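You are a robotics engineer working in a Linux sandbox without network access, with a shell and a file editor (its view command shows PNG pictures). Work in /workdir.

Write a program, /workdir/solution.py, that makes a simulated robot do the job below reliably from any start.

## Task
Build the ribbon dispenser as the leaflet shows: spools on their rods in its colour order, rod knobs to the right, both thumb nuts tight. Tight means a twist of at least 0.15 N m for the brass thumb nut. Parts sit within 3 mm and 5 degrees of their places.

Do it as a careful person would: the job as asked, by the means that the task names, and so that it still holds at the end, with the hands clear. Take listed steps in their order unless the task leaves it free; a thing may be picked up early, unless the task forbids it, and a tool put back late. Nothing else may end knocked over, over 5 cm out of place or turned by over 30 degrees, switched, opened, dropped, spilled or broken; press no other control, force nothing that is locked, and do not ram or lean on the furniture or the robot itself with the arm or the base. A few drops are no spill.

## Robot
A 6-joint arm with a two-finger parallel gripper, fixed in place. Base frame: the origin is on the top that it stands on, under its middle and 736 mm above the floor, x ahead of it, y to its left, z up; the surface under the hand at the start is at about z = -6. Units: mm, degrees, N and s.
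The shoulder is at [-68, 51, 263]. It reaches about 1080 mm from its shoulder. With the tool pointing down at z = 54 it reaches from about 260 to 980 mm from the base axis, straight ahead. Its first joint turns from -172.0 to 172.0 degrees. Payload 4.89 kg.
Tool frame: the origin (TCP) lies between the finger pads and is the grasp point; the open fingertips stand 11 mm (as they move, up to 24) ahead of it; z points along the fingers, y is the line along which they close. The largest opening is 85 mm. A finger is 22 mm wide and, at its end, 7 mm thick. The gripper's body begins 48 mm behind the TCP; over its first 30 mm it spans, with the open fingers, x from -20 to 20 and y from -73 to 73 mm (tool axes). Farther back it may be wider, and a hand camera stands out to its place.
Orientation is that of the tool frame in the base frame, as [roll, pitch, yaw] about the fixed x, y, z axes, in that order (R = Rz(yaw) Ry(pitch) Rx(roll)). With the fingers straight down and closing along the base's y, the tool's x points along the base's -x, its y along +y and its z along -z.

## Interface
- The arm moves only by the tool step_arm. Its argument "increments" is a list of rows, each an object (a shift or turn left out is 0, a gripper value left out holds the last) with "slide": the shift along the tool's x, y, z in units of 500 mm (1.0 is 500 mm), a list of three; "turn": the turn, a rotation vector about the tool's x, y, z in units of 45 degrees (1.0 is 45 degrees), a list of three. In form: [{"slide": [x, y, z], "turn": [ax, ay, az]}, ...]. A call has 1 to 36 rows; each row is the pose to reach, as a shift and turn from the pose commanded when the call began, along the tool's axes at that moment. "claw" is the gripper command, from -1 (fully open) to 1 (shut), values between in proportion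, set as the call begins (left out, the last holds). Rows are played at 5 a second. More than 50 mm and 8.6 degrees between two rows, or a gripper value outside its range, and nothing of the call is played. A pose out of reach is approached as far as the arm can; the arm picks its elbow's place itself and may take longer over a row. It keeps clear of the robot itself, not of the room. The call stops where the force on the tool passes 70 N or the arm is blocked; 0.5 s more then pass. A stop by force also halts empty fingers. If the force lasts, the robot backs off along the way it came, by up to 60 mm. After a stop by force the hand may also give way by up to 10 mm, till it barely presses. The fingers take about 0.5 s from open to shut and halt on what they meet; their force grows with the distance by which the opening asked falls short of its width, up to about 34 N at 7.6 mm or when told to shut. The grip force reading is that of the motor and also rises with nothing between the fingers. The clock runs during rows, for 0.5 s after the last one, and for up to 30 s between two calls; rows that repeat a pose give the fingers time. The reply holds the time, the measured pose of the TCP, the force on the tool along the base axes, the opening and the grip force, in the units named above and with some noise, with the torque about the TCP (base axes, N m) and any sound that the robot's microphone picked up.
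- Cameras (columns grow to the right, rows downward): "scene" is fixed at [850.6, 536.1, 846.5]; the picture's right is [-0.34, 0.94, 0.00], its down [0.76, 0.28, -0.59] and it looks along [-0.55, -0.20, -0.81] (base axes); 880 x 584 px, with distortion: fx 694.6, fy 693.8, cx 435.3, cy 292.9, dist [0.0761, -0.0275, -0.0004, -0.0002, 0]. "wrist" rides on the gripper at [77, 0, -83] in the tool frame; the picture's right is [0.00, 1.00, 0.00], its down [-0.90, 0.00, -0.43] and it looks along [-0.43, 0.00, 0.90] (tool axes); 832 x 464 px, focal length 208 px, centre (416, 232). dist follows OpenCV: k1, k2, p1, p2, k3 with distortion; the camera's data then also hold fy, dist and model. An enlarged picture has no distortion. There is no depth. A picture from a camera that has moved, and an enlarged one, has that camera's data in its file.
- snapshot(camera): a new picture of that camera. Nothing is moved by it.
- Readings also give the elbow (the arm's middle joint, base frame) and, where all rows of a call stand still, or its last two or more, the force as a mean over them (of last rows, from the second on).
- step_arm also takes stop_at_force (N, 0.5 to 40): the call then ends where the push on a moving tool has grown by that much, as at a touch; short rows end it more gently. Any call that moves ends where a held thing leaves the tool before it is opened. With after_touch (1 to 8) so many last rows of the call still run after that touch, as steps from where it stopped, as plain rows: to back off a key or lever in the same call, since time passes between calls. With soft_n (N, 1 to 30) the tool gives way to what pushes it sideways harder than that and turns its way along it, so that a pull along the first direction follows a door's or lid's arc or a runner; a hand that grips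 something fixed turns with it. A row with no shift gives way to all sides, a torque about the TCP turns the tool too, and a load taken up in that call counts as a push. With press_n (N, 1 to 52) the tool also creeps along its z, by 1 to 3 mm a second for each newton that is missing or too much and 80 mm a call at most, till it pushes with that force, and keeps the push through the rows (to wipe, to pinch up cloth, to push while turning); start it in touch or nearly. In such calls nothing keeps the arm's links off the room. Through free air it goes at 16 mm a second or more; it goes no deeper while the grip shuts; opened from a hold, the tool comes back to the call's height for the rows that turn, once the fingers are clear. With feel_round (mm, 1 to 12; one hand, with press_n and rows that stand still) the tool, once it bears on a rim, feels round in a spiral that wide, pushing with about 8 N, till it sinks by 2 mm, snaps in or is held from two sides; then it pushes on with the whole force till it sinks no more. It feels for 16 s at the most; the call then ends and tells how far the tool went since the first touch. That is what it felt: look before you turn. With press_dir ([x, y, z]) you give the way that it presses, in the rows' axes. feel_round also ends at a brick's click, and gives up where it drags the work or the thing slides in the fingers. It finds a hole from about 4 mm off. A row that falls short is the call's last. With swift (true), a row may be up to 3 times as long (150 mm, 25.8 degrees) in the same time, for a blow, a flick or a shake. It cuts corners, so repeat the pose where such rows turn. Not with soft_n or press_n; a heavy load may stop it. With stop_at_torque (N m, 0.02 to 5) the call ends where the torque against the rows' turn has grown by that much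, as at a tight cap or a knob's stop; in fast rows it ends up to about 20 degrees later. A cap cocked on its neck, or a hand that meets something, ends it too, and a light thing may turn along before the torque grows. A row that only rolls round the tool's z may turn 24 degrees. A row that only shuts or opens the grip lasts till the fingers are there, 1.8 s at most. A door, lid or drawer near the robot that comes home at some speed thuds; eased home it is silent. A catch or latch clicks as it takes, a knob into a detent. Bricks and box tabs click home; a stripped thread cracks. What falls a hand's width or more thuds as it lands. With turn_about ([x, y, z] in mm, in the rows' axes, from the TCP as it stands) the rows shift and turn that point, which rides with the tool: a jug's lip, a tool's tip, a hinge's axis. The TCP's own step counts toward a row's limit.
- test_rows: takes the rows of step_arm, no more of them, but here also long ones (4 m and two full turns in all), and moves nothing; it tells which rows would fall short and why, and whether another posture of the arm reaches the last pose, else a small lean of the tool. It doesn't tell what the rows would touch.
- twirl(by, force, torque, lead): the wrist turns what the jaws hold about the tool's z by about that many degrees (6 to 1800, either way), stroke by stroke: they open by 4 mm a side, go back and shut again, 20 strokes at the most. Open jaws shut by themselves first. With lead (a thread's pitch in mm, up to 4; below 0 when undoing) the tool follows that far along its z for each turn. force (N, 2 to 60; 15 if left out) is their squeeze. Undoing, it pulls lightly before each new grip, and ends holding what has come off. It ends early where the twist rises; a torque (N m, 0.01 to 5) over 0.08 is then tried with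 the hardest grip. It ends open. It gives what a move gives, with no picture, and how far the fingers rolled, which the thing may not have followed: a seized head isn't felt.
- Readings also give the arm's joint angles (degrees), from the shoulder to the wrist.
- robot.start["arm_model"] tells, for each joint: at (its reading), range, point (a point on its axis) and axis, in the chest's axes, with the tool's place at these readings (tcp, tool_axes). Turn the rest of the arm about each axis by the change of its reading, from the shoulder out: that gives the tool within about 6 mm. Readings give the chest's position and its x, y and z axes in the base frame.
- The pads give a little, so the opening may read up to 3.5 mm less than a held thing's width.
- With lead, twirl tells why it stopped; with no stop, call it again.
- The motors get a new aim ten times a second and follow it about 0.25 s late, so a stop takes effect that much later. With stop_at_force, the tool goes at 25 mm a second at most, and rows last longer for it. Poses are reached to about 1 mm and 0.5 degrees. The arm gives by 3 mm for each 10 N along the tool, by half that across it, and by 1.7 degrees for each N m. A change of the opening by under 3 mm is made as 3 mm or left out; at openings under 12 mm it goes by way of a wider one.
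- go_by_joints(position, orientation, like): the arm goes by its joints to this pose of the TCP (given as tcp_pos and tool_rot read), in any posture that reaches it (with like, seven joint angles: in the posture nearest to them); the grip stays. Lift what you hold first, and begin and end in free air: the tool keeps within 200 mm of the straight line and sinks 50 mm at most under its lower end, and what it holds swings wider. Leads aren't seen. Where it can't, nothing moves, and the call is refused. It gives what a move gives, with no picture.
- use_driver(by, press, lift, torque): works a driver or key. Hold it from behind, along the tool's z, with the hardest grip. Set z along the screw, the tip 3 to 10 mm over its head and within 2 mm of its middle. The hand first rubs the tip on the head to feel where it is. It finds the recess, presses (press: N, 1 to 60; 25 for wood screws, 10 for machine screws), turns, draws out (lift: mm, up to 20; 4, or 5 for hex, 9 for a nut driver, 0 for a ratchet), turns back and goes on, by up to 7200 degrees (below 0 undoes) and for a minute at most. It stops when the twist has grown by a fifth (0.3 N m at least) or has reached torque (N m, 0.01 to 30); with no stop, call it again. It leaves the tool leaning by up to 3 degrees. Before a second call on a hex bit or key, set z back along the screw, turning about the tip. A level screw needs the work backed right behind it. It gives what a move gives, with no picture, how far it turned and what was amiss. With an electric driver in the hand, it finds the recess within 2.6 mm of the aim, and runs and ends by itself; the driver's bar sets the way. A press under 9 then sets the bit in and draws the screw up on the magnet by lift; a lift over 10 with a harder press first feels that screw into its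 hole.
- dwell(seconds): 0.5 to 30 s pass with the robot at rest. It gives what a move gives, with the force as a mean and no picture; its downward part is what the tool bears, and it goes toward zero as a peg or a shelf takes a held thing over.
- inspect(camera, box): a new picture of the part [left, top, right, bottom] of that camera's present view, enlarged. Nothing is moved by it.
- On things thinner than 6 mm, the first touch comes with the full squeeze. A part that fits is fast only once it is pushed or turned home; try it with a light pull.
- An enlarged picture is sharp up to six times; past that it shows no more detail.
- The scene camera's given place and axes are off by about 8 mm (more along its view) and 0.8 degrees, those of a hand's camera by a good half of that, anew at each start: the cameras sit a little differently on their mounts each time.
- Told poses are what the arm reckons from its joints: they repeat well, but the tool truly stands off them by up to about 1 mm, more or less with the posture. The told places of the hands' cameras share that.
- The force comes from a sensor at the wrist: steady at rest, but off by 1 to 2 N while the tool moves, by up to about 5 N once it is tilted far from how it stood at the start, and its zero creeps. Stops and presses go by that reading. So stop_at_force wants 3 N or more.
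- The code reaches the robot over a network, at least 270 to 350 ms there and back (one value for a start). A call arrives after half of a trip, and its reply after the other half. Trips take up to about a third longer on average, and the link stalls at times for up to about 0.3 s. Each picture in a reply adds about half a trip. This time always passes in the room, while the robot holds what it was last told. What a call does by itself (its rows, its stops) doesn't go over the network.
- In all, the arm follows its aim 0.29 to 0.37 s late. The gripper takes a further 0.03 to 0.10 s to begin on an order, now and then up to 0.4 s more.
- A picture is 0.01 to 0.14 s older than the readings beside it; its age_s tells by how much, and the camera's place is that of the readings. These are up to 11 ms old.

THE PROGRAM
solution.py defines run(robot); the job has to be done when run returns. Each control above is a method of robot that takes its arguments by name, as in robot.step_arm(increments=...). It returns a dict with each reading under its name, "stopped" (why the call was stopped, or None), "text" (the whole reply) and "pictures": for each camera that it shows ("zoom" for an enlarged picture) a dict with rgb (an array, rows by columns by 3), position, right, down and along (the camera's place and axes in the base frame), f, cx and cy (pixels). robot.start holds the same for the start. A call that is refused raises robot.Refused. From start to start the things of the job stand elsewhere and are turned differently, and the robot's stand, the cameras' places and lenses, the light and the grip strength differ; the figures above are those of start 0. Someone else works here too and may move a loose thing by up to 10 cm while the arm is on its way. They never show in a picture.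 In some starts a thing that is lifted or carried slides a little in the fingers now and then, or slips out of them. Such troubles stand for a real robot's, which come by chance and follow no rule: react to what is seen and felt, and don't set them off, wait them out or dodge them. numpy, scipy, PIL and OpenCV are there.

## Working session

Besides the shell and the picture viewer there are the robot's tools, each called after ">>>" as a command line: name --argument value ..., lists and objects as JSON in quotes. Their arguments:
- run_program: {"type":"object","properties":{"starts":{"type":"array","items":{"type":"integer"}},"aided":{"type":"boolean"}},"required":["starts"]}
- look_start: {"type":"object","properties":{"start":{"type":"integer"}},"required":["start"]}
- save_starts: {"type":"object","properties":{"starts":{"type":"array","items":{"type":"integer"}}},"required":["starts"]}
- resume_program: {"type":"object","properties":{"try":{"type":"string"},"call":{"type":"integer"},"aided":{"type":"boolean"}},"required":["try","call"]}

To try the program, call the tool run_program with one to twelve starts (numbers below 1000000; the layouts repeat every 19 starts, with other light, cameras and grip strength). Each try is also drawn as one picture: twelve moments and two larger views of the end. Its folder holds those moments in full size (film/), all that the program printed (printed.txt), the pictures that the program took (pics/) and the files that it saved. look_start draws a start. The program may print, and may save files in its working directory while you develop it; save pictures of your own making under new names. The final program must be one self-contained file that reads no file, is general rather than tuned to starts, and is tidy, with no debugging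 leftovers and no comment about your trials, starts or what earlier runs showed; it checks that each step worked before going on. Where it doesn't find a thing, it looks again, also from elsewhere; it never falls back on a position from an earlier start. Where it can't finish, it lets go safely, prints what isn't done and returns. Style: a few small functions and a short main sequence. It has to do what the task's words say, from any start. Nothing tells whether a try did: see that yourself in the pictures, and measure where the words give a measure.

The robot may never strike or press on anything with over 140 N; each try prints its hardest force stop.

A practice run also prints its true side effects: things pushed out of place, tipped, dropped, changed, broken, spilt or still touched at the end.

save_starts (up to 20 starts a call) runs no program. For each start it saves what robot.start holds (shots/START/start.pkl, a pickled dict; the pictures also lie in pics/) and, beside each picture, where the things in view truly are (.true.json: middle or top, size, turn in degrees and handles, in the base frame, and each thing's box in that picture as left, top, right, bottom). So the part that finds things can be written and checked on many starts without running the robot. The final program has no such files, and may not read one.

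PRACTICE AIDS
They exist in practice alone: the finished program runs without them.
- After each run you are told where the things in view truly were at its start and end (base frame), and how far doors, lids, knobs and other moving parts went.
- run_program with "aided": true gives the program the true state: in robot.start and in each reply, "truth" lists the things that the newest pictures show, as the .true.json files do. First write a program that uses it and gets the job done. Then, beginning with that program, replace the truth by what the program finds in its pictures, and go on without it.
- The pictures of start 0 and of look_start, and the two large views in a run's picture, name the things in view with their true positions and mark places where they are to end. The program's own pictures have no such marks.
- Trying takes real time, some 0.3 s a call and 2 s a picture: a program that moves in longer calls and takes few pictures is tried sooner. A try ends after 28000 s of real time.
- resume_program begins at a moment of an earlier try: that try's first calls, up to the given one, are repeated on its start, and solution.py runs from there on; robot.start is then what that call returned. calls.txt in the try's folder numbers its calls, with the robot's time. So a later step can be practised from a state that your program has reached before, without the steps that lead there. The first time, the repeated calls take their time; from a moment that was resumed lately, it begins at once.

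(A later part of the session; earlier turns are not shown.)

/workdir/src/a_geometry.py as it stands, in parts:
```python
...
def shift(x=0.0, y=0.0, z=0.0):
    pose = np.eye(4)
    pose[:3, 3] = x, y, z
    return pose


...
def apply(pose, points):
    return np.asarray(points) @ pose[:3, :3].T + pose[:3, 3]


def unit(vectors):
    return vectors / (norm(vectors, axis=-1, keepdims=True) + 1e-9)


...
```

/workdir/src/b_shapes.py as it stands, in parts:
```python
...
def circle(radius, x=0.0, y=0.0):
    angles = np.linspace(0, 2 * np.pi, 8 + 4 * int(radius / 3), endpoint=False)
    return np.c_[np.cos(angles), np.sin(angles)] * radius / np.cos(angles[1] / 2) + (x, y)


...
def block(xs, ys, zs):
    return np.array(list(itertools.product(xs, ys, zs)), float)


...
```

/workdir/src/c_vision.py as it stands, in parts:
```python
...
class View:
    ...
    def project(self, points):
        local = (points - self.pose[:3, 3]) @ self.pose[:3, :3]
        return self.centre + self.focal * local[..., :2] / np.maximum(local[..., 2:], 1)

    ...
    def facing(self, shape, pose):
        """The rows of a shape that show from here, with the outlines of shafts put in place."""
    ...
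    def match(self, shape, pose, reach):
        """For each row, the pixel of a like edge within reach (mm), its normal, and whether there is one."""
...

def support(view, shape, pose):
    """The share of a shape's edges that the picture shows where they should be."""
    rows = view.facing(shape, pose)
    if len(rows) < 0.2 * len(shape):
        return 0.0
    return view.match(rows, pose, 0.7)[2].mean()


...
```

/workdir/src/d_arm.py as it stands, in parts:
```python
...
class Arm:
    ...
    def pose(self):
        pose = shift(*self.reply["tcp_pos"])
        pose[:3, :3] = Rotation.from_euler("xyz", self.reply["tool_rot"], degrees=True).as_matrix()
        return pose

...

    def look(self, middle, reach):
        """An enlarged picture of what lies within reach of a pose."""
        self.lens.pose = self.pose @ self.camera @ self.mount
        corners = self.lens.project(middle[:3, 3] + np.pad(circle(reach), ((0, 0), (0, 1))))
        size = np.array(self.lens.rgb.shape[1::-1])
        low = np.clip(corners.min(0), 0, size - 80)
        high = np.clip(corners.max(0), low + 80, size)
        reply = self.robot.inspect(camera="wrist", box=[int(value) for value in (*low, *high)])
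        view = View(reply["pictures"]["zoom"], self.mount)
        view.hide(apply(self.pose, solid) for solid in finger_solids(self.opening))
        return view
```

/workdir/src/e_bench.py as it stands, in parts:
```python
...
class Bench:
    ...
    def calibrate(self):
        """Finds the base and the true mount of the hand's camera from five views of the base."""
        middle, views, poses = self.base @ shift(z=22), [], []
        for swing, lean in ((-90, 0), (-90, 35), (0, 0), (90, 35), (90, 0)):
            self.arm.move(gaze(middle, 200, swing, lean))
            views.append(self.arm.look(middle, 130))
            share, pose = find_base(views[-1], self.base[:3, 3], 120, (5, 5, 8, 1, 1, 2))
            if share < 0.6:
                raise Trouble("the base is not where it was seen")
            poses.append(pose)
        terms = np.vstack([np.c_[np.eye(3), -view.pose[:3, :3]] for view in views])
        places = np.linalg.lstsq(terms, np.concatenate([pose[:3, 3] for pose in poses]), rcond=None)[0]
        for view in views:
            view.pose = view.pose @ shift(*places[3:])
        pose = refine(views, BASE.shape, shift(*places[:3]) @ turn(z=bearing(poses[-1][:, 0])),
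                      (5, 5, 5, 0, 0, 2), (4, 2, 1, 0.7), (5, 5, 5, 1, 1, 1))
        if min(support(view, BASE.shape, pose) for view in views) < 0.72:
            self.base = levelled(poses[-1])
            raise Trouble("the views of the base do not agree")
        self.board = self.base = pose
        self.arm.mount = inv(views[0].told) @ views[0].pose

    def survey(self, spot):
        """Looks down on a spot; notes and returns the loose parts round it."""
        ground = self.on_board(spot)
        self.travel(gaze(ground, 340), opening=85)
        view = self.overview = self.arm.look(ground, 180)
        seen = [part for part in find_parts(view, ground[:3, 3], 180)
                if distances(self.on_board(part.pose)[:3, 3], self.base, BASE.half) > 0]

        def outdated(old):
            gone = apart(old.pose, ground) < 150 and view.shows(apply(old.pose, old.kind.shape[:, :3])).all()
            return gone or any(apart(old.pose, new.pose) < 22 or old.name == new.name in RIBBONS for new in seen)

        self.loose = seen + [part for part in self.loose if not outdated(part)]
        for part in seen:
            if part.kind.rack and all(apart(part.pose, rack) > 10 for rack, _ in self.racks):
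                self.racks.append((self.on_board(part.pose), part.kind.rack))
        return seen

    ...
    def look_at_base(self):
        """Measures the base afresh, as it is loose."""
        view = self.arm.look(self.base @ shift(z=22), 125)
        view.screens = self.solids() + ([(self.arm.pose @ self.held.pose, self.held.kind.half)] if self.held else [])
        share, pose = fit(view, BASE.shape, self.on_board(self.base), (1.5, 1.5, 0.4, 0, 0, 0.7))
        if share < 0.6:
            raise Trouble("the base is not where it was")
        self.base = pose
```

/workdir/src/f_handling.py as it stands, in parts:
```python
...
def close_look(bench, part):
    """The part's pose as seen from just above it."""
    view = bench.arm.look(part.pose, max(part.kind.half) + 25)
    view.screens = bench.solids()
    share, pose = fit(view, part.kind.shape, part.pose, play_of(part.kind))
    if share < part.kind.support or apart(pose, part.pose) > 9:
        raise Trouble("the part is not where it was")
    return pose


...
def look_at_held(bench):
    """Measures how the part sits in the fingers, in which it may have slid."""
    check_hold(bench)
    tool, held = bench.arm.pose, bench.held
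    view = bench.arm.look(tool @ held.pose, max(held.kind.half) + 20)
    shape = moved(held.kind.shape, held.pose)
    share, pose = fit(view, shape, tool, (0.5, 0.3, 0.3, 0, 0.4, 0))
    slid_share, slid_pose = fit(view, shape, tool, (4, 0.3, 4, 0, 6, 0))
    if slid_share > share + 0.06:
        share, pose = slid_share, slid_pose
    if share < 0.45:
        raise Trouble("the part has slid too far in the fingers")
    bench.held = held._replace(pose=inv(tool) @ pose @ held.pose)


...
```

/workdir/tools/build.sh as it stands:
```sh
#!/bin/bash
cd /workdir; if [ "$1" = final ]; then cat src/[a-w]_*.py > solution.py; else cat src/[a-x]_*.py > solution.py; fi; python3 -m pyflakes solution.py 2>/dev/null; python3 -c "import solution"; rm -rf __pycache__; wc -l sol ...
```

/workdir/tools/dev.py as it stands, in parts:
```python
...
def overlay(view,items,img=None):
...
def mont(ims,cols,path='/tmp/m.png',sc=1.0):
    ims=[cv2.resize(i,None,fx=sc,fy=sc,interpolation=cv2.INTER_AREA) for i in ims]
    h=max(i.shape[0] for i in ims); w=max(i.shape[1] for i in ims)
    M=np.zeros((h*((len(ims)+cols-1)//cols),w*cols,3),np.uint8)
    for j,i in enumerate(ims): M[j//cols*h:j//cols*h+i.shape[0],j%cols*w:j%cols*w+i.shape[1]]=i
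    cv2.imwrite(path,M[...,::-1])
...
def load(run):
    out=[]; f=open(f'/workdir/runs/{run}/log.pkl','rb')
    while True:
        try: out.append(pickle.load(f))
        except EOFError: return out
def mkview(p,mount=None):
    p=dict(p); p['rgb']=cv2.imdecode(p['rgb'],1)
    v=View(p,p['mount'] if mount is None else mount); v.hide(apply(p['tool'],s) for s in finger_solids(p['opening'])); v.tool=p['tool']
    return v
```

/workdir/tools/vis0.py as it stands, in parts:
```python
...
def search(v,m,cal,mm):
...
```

```bash
cd /workdir && cat > tools/fits.py <<'E'
# fits.py run view[,view..] [cols] [crop]: overlays of the logged fits
exec(open('/workdir/tools/dev.py').read())
ims=[]
args=sys.argv[1:]; cols=3; crop=150; sc=1.0; raw=False
for a in list(args):
    if '=' in a: exec(a); args.remove(a)
for run,nums in zip(args[::2],args[1::2]):
    L=load(run); P=[p for p in L if 'rgb' in p]; F=[p for p in L if 'fit' in p]
    for n in map(int,nums.split(',')):
        v=mkview(P[n]); fs=[f for f in F if f['fit']==n]
        if raw or not fs: ims.append(v.rgb[:,crop:832-crop]); continue
        for f in fs:
            v.screens=f['screens']; im=overlay(v,[(np.float64(f['shape']),f['pose'])])[:,crop:832-crop].copy()
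            cv2.putText(im,f"{run} v{n} {f['who'][:14]}",(4,16),0,0.5,(255,255,0),1); ims.append(im)
mont(ims,cols,sc=sc)
E
sed -n '/STEP left/,/PRINT/p' runs/017_start2/debug.txt | cut -c1-170; python3 tools/fits.py 017_start2 10,11,12,20,22,23,24 cols=4 crop=200
```

```text
STEP left panel
    #22 t52 travel<survey [-55.8  79.5 242.1] F [ 1.1  0.2 -0.3] Tz 0.0 op 85.1 
  SURVEY v8 pink[-230  -59] blue[-144  -88] panel[-145   60] panel[-200   60]
    #25 t60 travel<pick [-144.5   59.6  120.7] F [0.1 0.4 0.6] Tz 0.0 op 30.0 
  FIT v9 close_look<pick 0.80 [-145.1   59.8   31.5] d [ 0.3 -0.3  0.   0.   0.  -0. ] -true green side [-0.4  0.2 -0.1] tilt 0
    #27 t63 move_exactly<pick [-145.2   59.8  110.9] F [ 0.4 -0.2  0. ] Tz 0.02 op 30.0 
    #28 t66 move_exactly<pick [-145.    60.1   60.9] F [-0.1 -0.1  0.3] Tz 0.01 op 30.0 
    #29 t68 grip<pick [-145.    60.1   61. ] F [-0.3  0.6  0.8] Tz 0.01 op 8.0 
    #30 t70 pick<fit_panel [-144.9   59.7  101.2] F [-0.8 -0.5 -1.3] Tz -0.01 op 8.0 
    #31 t73 travel<carry [-40.3  16.6  96.5] F [ 0.2 -0.2 -0.3] Tz 0.01 op 8.0 
  FIT v10 look_at_held<carry 0.72 [-40.7  17.   66.4] d [-0.7  0.3  0.6 -0.   0.  -0. ] -true green side [ 0.   0.1 -1.2] tilt 0
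  FIT v10 look_at_held<carry 0.74 [-40.7  15.2  67.7] d [ 0.4  0.3 -0.7 -0.   1.5 -0. ] -true green side [ 0.1 -1.8  0.1] tilt 0
  FIT v11 look_at_base<fit_panel 0.95 [-0.1 -0.1 25.5] d [-0.1 -0.1  0.5  0.   0.  -0. ] -true dispenser  [-1.   0.  -0.1] tilt 0
    #34 t76 move_exactly<insert [-40.8  16.7  85.1] F [-0.3  0.4 -0.3] Tz 0.0 op 8.0 
    #35 t80 lower<insert [-40.3  16.7  67. ] F [-0.3 -0.5  2.1] Tz 0.0 op 8.0 STOP
    #36 t82 grip<release [-40.3  16.7  67. ] F [-0.1 -0.1  0.1] Tz 0.01 op 16.0 
    #37 t84 release<fit_panel [-40.6  16.7 126.7] F [ 0.1  0.4 -0.3] Tz -0.02 op 16.0 
  FIT v12 confirm<fit_panel 0.90 [-40.5  16.6  37.6] d [ 0.3  0.1 -0.4 -0.5 -0.1  0.4] -true green side [ 0.2 -0.3  0. ] tilt 0
STEP right panel
    #40 t89 travel<survey [-110.9   81.4  241.9] F [ 0.9 -0.5 -0.1] Tz -0.04 op 85.1 
  SURVEY v13 pink[-229  -59] blue[-144  -88] panel[-200   60]
    #43 t96 travel<pick [-199.4   60.5  121.4] F [-0.4 -0.3  0.3] Tz 0.02 op 30.4 
  FIT v14 close_look<pick 0.81 [-199.9   59.9   31.5] d [ 0.6 -0.   0.   0.   0.   0.1] -true green side [-0.8 -0.1 -0.1] tilt 0
    #45 t99 move_exactly<pick [-200.2   59.9  110.6] F [-0.4  0.2  0.1] Tz 0.01 op 30.4 
    #46 t102 move_exactly<pick [-199.7   59.7   60.6] F [ 0.4 -0.2  0.1] Tz 0.01 op 30.4 
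    #47 t104 grip<pick [-199.7   59.7   60.7] F [-0.1  0.1  0.1] Tz 0.0 op 8.0 
    #48 t106 pick<fit_panel [-199.7   60.   100.8] F [ 0.2  0.5 -0.8] Tz -0.02 op 8.0 
    #49 t110 travel<carry [40.2 16.5 97.9] F [-0.4  0.1  0.1] Tz 0.01 op 8.0 
  FIT v15 look_at_held<carry 0.74 [40.3 17.  67.9] d [-0.4 -0.   0.8  0.  -0.   0. ] -true green side [-0.4  1.  -1.7] tilt 0
  FIT v15 look_at_held<carry 0.79 [40.3 17.  69.9] d [ 0.1 -0.  -1.2  0.  -1.2  0. ] -true green side [-0.4  1.   0.3] tilt 0
  FIT v16 look_at_base<fit_panel 0.93 [-0.  -0.1 25.3] d [ 0.1 -0.1  0.3  0.   0.   0. ] -true dispenser  [-0.9 -0.  -0.3] tilt 0
    #52 t113 move_exactly<insert [40.2 16.5 84.8] F [ 0.2  0.1 -0.3] Tz 0.0 op 8.0 
    #53 t116 lower<insert [40.6 16.5 66.9] F [-0.2  0.4  1.3] Tz 0.01 op 8.0 STOP
    #54 t118 grip<release [40.5 16.6 66.9] F [-0.   0.1 -0.1] Tz 0.01 op 16.0 
    #55 t120 release<fit_panel [ 40.2  16.  126.7] F [-0.3  0.1 -0.6] Tz -0.02 op 16.0 
  FIT v17 confirm<fit_panel 0.85 [40.3 15.9 38.2] d [ 1.  -0.2  0.4 -0.  -0.5  0.1] -true green side [ 0.3 -0.8  0.6] tilt 0
STEP teal spool
    #58 t127 travel<survey [-136.3 -238.1  240.9] F [0.6 0.  0. ] Tz 0.0 op 85.1 
  SURVEY v18 teal[-211 -186] blue[-143  -85] nut[ -44 -122] pink[-230  -60]
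    #62 t135 travel<pick [-209.9 -193.1   86.6] F [-0.1 -0.1 -0.1] Tz -0.02 op 68.4 
  FIT v19 close_look<pick 1.00 [-210.9 -185.8   12. ] d [ 0.1 -0.4 -0.5 -0.5  2.8  0. ] -true teal ribbo [-0.5  0.1  0.4] tilt 0
    #64 t137 move_exactly<pick [-209.3 -192.3   76.1] F [ 0.4 -0.1 -0.2] Tz 0.03 op 68.4 
    #65 t139 move_exactly<pick [-209.7 -193.    75.8] F [ 0.3  0.  -0.1] Tz 0.02 op 68.4 
    #66 t141 move_exactly<pick [-210.7 -192.6   76. ] F [ 0.2 -0.2 -0.5] Tz 0.01 op 68.4 
    #67 t144 move_exactly<pick [-210.2 -192.8   26.5] F [ 0.2 -0.6 -0.2] Tz 0.0 op 68.4 
    #68 t146 grip<pick [-209.6 -192.5   26.6] F [ 0.1 -0.6  0. ] Tz -0.02 op 51.7 
    #69 t148 pick<stand_up [-209.9 -192.5   66.3] F [ 0.6 -0.1 -0.9] Tz 0.02 op 51.7 
    #70 t154 travel<carry [-219.4 -165.5  140. ] F [ 0.2 -0.6 -0.2] Tz 0.0 op 51.7 
    #71 t156 travel<carry [-219.9 -164.4   57.8] F [-0.2  0.4 -0.3] Tz -0.03 op 51.7 
  FIT v20 look_at_held<carry 0.98 [-220.3 -149.3   50.4] d [ 0.   0.4  0.8 -0.  -0.1 -0. ] -true teal ribbo [-0.3  0.  -0.2] tilt 90
  FIT v20 look_at_held<carry 0.98 [-220.3 -149.8   50.2] d [ 0.3  0.4  0.5  0.   0.7 -0. ] -true teal ribbo [-0.3 -0.5 -0.4] tilt 90
    #73 t160 move_exactly<stand_up [-219.  -165.    39.9] F [-0.1 -0.4 -0.6] Tz -0.02 op 51.7 
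    #74 t161 move_exactly<stand_up [-219.  -165.    39.9] F [-0.3 -0.2 -0.5] Tz -0.03 op 51.7 
    #75 t163 move_exactly<stand_up [-219.  -165.    39.8] F [-0.1 -0.  -0.9] Tz -0.02 op 51.7 
    #76 t165 lower<stand_up [-220.6 -165.2   33.7] F [-0.1  0.1  0.9] Tz -0.05 op 51.7 STOP
    #77 t166 grip<release [-220.6 -165.2   33.7] F [-0.2  0.3  0.1] Tz -0.02 op 66.5 
    #78 t169 release<stand_up [-220.  -207.5   76.4] F [-0.1 -0.1 -0.4] Tz -0.04 op 66.5 
  test_rows can_reach<best_reachable would fall short: row 7 (row 7: the arm would meet the robot's body; short by 10.0 mm and 331.0 degrees; no clear posture reaches the
    #81 t173 travel<pick [-219.8 -149.7  100.6] F [0.2 0.4 0.3] Tz 0.01 op 69.2 
  FIT v21 close_look<pick 0.95 [-215.7 -150.    26. ] d [ 0.   4.3  0.   0.   0.  -0.1] -true teal ribbo [ 0.   0.6 -0.6] tilt 90
    #83 t176 move_exactly<pick [-215.  -150.3   90.2] F [-0.1  0.2  0.1] Tz 0.01 op 69.2 
    #84 t178 move_exactly<pick [-215.6 -149.8   90.2] F [-0.1 -0.3  0.1] Tz 0.01 op 69.2 
    #85 t181 move_exactly<pick [-215.8 -150.    40.9] F [ 0.4 -0.1  0.6] Tz 0.0 op 69.2 
    #86 t183 grip<pick [-215.9 -149.9   41. ] F [ 0.2 -0.3  0.1] Tz 0.0 op 51.7 
    #87 t185 pick<fit_spool [-216.1 -149.5   81.1] F [-0.4 -0.1 -0.4] Tz 0.0 op 51.7 
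    #88 t190 travel<carry [-18.   46.8 123.1] F [-0.8  0.5  0.4] Tz 0.01 op 51.7 
  FIT v22 look_at_held<carry 0.95 [-18.2  46.6 107.4] d [-0.2 -0.2  0.7  0.   1.1 -0. ] -true teal ribbo [ 0.1 -0.1 -1.2] tilt 90
  FIT v22 look_at_held<carry 0.96 [-18.6  46.6 107.9] d [ 0.2 -0.2  0.2  0.   0.9 -0. ] -true teal ribbo [-0.3 -0.1 -0.7] tilt 90
  FIT v23 look_at_base<fit_spool 0.84 [ 0.4 -0.2 25.1] d [ 0.4 -0.1  0.1  0.   0.  -0.1] -true dispenser  [-0.4 -0.1 -0.5] tilt 0
    #91 t193 move_exactly<fit_spool [-18.5  46.8 119.1] F [ 0.1  0.  -0.2] Tz 0.01 op 51.7 
    #92 t194 move_exactly<fit_spool [-17.1  47.1 118.9] F [-0.2 -0.2  0. ] Tz 0.01 op 51.7 
    #93 t198 move_exactly<fit_spool [-17.5  47.   67.9] F [-0.   0.1 -0.1] Tz 0.01 op 51.7 
    #94 t200 move_exactly<fit_spool [-24.4  46.9  66.5] F [ 0.1  0.4 -0.3] Tz 0.0 op 51.7 
    #95 t202 lower<fit_spool [-24.3  46.9  63.2] F [-0.2  0.3  0.1] Tz 0.01 op 51.7 STOP
    #96 t203 grip<release [-24.3  46.9  63.1] F [ 0.   0.8 -0.4] Tz 0.0 op 57.4 
    #97 t206 release<fit_spool [-25.1  47.2 123.3] F [ 0.1  0.4 -0.4] Tz -0.01 op 57.4 
  FIT v24 confirm<fit_spool 0.00 [-24.4  46.7  47.2] d [-0.4 -0.2 -0.9 -1.1  3.   1.2] -true teal ribbo [-0.4  0.2 -1.4] tilt 90
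PRINT teal spool: the part does not sit at its place.
```

View /tmp/m.png

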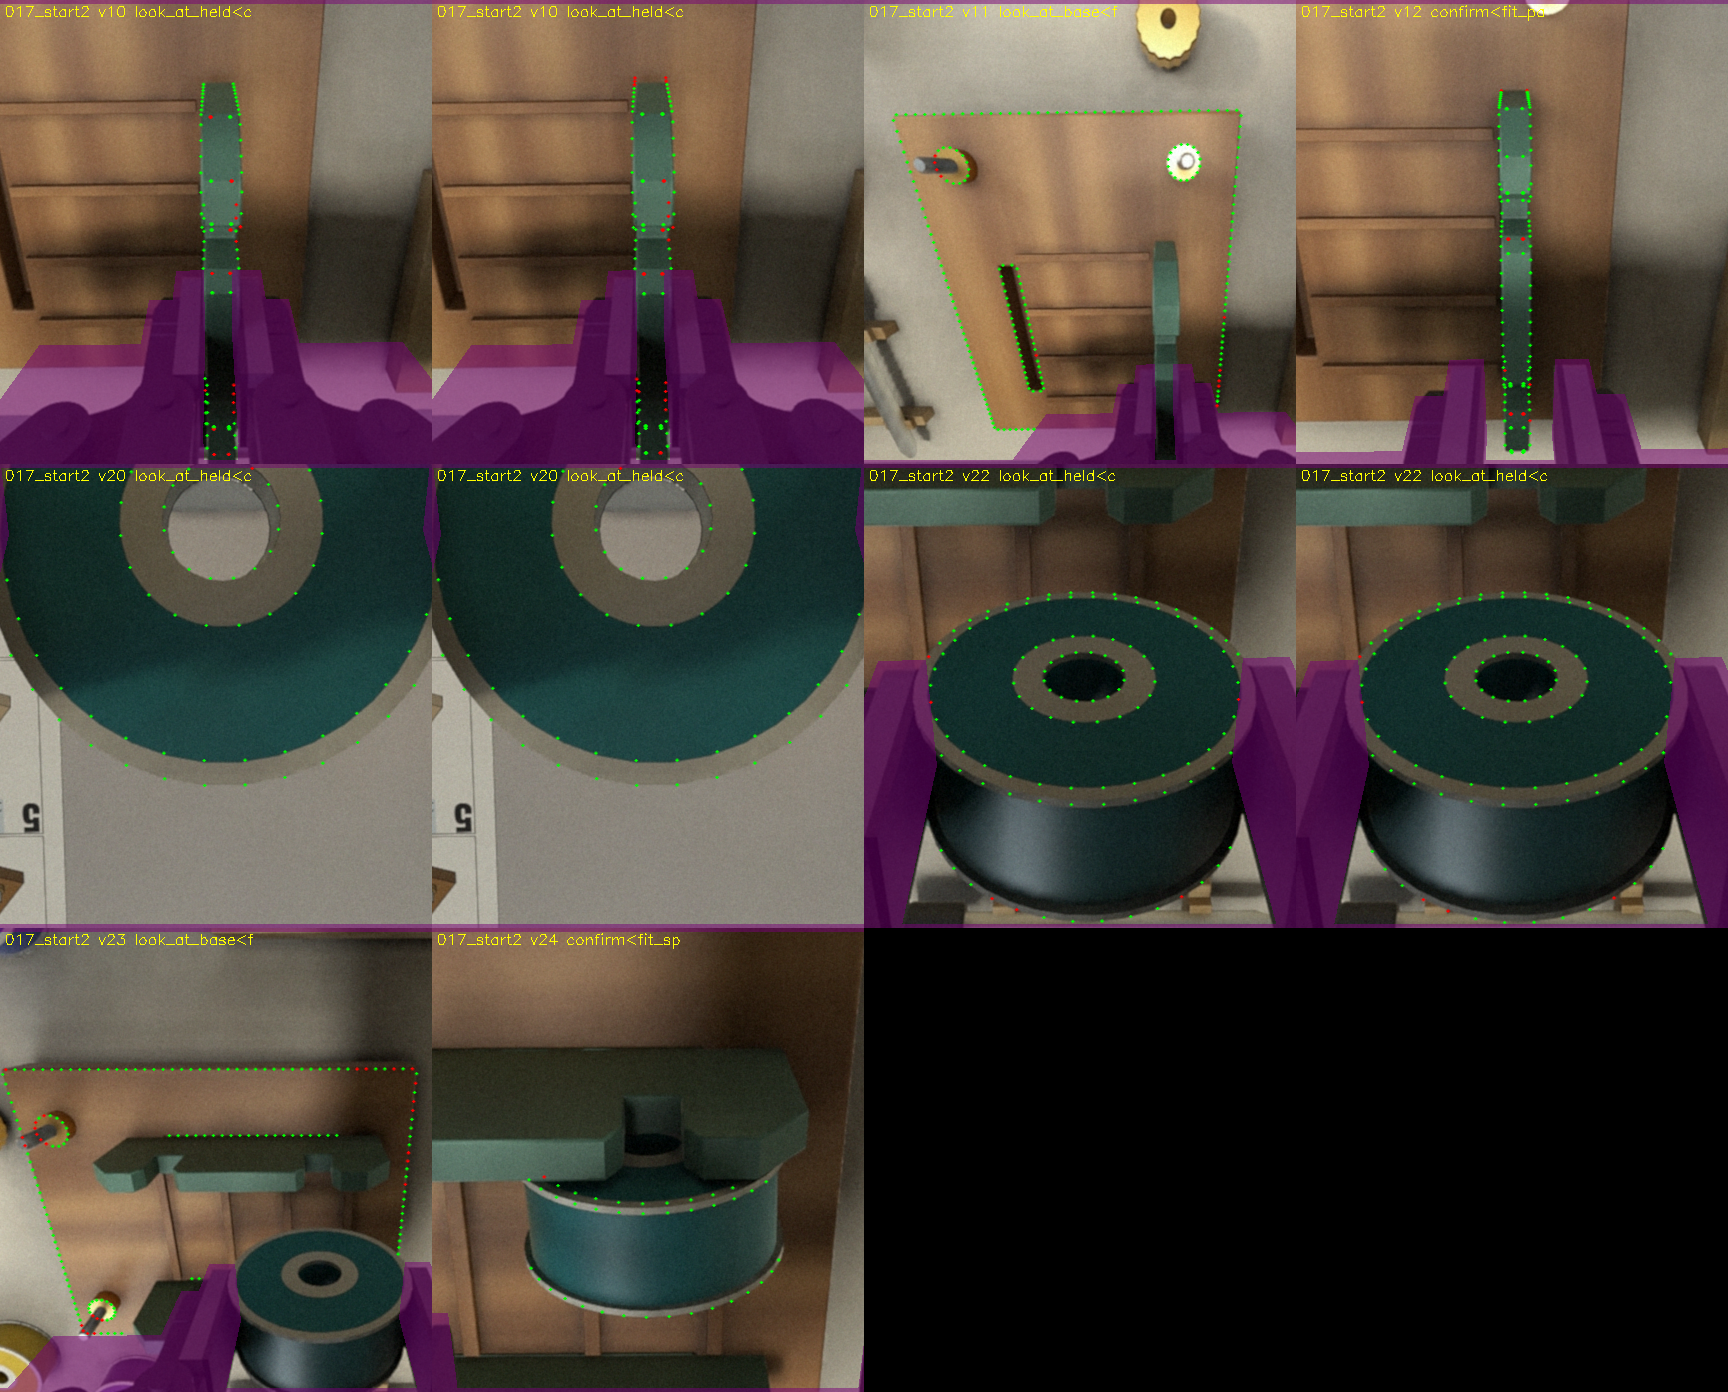

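```bash
cd /workdir && cat > tools/rep.py <<'E'
import glob
def rep(old,new,count=1):
    hits=[(f,open(f).read()) for f in sorted(glob.glob('/workdir/src/*.py'))]
    hits=[(f,s) for f,s in hits if old in s]
    n=sum(s.count(old) for f,s in hits)
    assert n==count,(n,old)
    for f,s in hits: open(f,'w').write(s.replace(old,new))
def redef(name,new):
    """replace a whole def (function or method) by name"""
    import re
    n=0
    for f in sorted(glob.glob('/workdir/src/[a-w]*.py')):
        s=open(f).read(); m=re.search(r'^( *)def '+name+r'\(',s,re.M)
        if not m: continue
        ind=len(m.group(1)); lines=s[m.start():].split('\n'); k=1
        while k<len(lines) and (not lines[k].strip() or len(lines[k])-len(lines[k].lstrip())>ind): k+=1
        j=k
        while not lines[k-1].strip(): k-=1
        if not new: out=s[:m.start()]+'\n'.join(lines[j:])
        else: out=s[:m.start()]+new.strip('\n')+'\n'+'\n'.join(lines[k:])
        open(f,'w').write(out.rstrip('\n')+'\n'); n+=1
    assert n==1,(n,name)
E
python3 - <<'E'
exec(open('tools/rep.py').read())
redef('support','''
def support(view, shape, pose):
    """The share of a shape's edges that the picture shows where they should be."""
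    rows = view.facing(shape, pose)
    return view.match(rows, pose, 0.7)[2].sum() / max(len(rows), 0.2 * len(shape)) if len(rows) else 0.0
''')
rep('''    def look(self, middle, reach):
        """An enlarged picture of what lies within reach of a pose."""''','''    def look(self, middle, half):
        """An enlarged picture of a space of this half size round a pose."""''')
rep("self.lens.project(middle[:3, 3] + np.pad(circle(reach), ((0, 0), (0, 1))))","self.lens.project(apply(middle, unit(block(*[(-1, 0, 1)] * 3)) * half))")
rep("self.arm.look(middle, 130)","self.arm.look(middle, (130, 130, 0))")
rep("self.arm.look(ground, 180)","self.arm.look(ground, (185, 185, 0))")
rep("shift(z=22), 125)","shift(z=22), (115, 135, 0))")
rep("max(part.kind.half) + 25)","np.add(part.kind.half, 25))",2)
rep("max(held.kind.half) + 20)","np.add(held.kind.half, 15))")
E
tools/build.sh
```

```text
1105 solution.py
```

>>> run_program --starts '[2,3,5]' --aided true

```text
start 2: the program ran to its end; ended at 858 s after 408 calls; force stops 0; side effects: none; picture: runs/018_start2/film.png
truly, at the start (base frame, mm): green side panel middle [134.0, 360.0, 36.0], turned 43.0 degrees; green side panel middle [174.0, 397.0, 36.0], turned 43.0 degrees; spool rod middle [391.0, 588.0, 22.0], turned -137.0 degrees; spool rod middle [431.0, 626.0, 22.0], turned -137.0 degrees; pink ribbon spool middle [194.0, 252.0, 16.0], turned 43.0 degrees; red ribbon spool middle [543.0, 558.0, 16.0], turned 43.0 degrees; yellow ribbon spool middle [503.0, 417.0, 16.0], turned 154.0 degrees; teal ribbon spool middle [294.0, 173.0, 16.0], turned -9.0 degrees; purple ribbon spool middle [474.0, 494.0, 16.0], turned 43.0 degrees; blue ribbon spool middle [275.0, 291.0, 16.0], turned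 18.0 degrees; guide bar middle [469.0, 667.0, 21.0], turned 133.0 degrees; brass thumb nut middle [372.0, 333.0, 12.0], turned -105.0 degrees; brass thumb nut middle [443.0, 333.0, 12.0], turned -145.0 degrees; cream work board middle [338.0, 434.0, 10.0], turned 43.0 degrees; dispenser base middle [321.0, 453.0, 30.0], turned 43.0 degrees
truly, at the end (base frame, mm): green side panel middle [339.0, 493.0, 42.0], turned 43.0 degrees; green side panel middle [279.0, 437.0, 42.0], turned 43.0 degrees; spool rod middle [293.0, 492.0, 58.0], turned -47.0 degrees; spool rod middle [334.0, 447.0, 58.0], turned -47.0 degrees; pink ribbon spool middle [313.0, 428.0, 56.0], turned 133.0 degrees; red ribbon spool middle [329.0, 443.0, 56.0], turned 133.0 degrees; yellow ribbon spool middle [345.0, 458.0, 56.0], turned -47.0 degrees; teal ribbon spool middle [273.0, 473.0, 56.0], turned 133.0 degrees; purple ribbon spool middle [289.0, 489.0, 56.0], turned -47.0 degrees; blue ribbon spool middle [306.0, 504.0, 56.0], turned 133.0 degrees; guide bar middle [469.0, 667.0, 21.0], turned 133.0 degrees; brass thumb nut middle [372.0, 333.0, 12.0], turned -105.0 degrees; brass thumb nut middle [443.0, 333.0, 12.0], turned -145.0 degrees; dispenser base middle [321.0, 453.0, 30.0], turned 43.0 degrees; cream work board middle [338.0, 434.0, 10.0], turned 43.0 degrees; leaflet middle [174.0, 695.0, 131.0], turned 42.0 degrees
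guide bar: there is no room for the hand.
guide bar: there is no room for the hand.
guide bar: there is no room for the hand.
Not done: guide bar, left nut, right nut

start 3: the program ran to its end; ended at 569 s after 272 calls; force stops 0; side effects: none; picture: runs/018_start3/film.png
truly, at the start (base frame, mm): green side panel middle [330.0, 178.0, 36.0], turned 3.0 degrees; green side panel middle [385.0, 181.0, 36.0], turned 3.0 degrees; spool rod middle [674.0, 186.0, 21.0], turned -177.0 degrees; spool rod middle [729.0, 188.0, 21.0], turned -177.0 degrees; pink ribbon spool middle [305.0, 57.0, 15.0], turned 3.0 degrees; red ribbon spool middle [771.0, 64.0, 15.0], turned 3.0 degrees; yellow ribbon spool middle [675.0, -25.0, 15.0], turned 3.0 degrees; teal ribbon spool middle [404.0, -55.0, 15.0], turned 42.0 degrees; purple ribbon spool middle [676.0, 60.0, 15.0], turned 3.0 degrees; blue ribbon spool middle [384.0, 77.0, 15.0], turned 168.0 degrees; guide bar middle [784.0, 195.0, 21.0], turned 93.0 degrees; brass thumb nut middle [504.0, -13.0, 12.0], turned -156.0 degrees; brass thumb nut middle [593.0, 12.0, 12.0], turned 175.0 degrees
truly, at the end (base frame, mm): green side panel middle [572.0, 146.0, 42.0], turned 3.0 degrees; green side panel middle [491.0, 143.0, 42.0], turned 3.0 degrees; spool rod middle [536.0, 174.0, 57.0], turned -87.0 degrees; spool rod middle [729.0, 188.0, 21.0], turned -177.0 degrees; pink ribbon spool middle [306.0, 56.0, 15.0], turned 3.0 degrees; red ribbon spool middle [771.0, 64.0, 15.0], turned 3.0 degrees; yellow ribbon spool middle [675.0, -25.0, 15.0], turned 3.0 degrees; teal ribbon spool middle [507.0, 173.0, 56.0], turned 92.0 degrees; purple ribbon spool middle [530.0, 174.0, 56.0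], turned 93.0 degrees; blue ribbon spool middle [552.0, 175.0, 56.0], turned 92.0 degrees; guide bar middle [784.0, 195.0, 21.0], turned 93.0 degrees; brass thumb nut middle [504.0, -13.0, 12.0], turned -156.0 degrees; brass thumb nut middle [593.0, 12.0, 12.0], turned 175.0 degrees; dispenser base middle [532.0, 128.0, 29.0], turned 3.0 degrees; cream work board middle [533.0, 103.0, 9.0], turned 3.0 degrees; leaflet middle [474.0, 399.0, 131.0], turned 5.0 degrees
pink spool: a pose is out of reach.
pink spool: a pose is out of reach.
pink spool: a pose is out of reach.
Not done: pink spool, red spool, yellow spool, rod of the pink spool's row, guide bar, left nut, right nut

start 5: the program ran to its end; ended at 988 s after 465 calls; force stops 0; side effects: none; picture: runs/018_start5/film.png
truly, at the start (base frame, mm): green side panel middle [82.0, 374.0, 37.0], turned 48.0 degrees; green side panel middle [119.0, 415.0, 37.0], turned 48.0 degrees; spool rod middle [319.0, 624.0, 22.0], turned -132.0 degrees; spool rod middle [356.0, 664.0, 22.0], turned -132.0 degrees; pink ribbon spool middle [151.0, 271.0, 16.0], turned 48.0 degrees; red ribbon spool middle [458.0, 597.0, 16.0], turned 99.0 degrees; yellow ribbon spool middle [470.0, 475.0, 16.0], turned 48.0 degrees; teal ribbon spool middle [333.0, 267.0, 15.0], turned 37.0 degrees; purple ribbon spool middle [410.0, 536.0, 16.0], turned 48.0 degrees; blue ribbon spool middle [207.0, 342.0, 16.0], turned 48.0 degrees; guide bar middle [390.0, 708.0, 21.0], turned 138.0 degrees; brass thumb nut middle [289.0, 334.0, 12.0], turned -144.0 degrees; brass thumb nut middle [354.0, 388.0, 12.0], turned -178.0 degrees; leaflet middle [15.0, 648.0, 132.0], turned 43.0 degrees; dispenser base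 middle [260.0, 482.0, 30.0], turned 48.0 degrees; cream work board middle [279.0, 466.0, 10.0], turned 48.0 degrees
truly, at the end (base frame, mm): green side panel middle [275.0, 523.0, 43.0], turned 48.0 degrees; green side panel middle [220.0, 464.0, 43.0], turned 48.0 degrees; spool rod middle [229.0, 519.0, 58.0], turned -43.0 degrees; spool rod middle [356.0, 665.0, 22.0], turned -132.0 degrees; pink ribbon spool middle [252.0, 455.0, 53.0], turned 138.0 degrees; red ribbon spool middle [267.0, 472.0, 53.0], turned -42.0 degrees; yellow ribbon spool middle [279.0, 485.0, 86.0], turned 131.0 degrees; teal ribbon spool middle [211.0, 498.0, 56.0], turned -43.0 degrees; purple ribbon spool middle [226.0, 515.0, 56.0], turned 137.0 degrees; blue ribbon spool middle [242.0, 532.0, 56.0], turned -42.0 degrees; guide bar middle [390.0, 708.0, 21.0], turned 138.0 degrees; brass thumb nut middle [289.0, 334.0, 12.0], turned -144.0 degrees; brass thumb nut middle [354.0, 388.0, 12.0], turned -178.0 degrees; dispenser base middle [260.0, 482.0, 30.0], turned 48.0 degrees; cream work board middle [279.0, 466.0, 10.0], turned 48.0 degrees; leaflet middle [15.0, 648.0, 132.0], turned 43.0 degrees
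right panel: the part does not go in.
rod of the teal spool's row: there is no room for the hand.
pink spool: there is no room for the hand.
pink spool: the part is not where it was.
rod of the pink spool's row: the rod catches.
rod of the pink spool's row: the part is not to be found.
rod of the pink spool's row: the part is not to be found.
Not done: rod of the pink spool's row, guide bar, left nut, right nut
```

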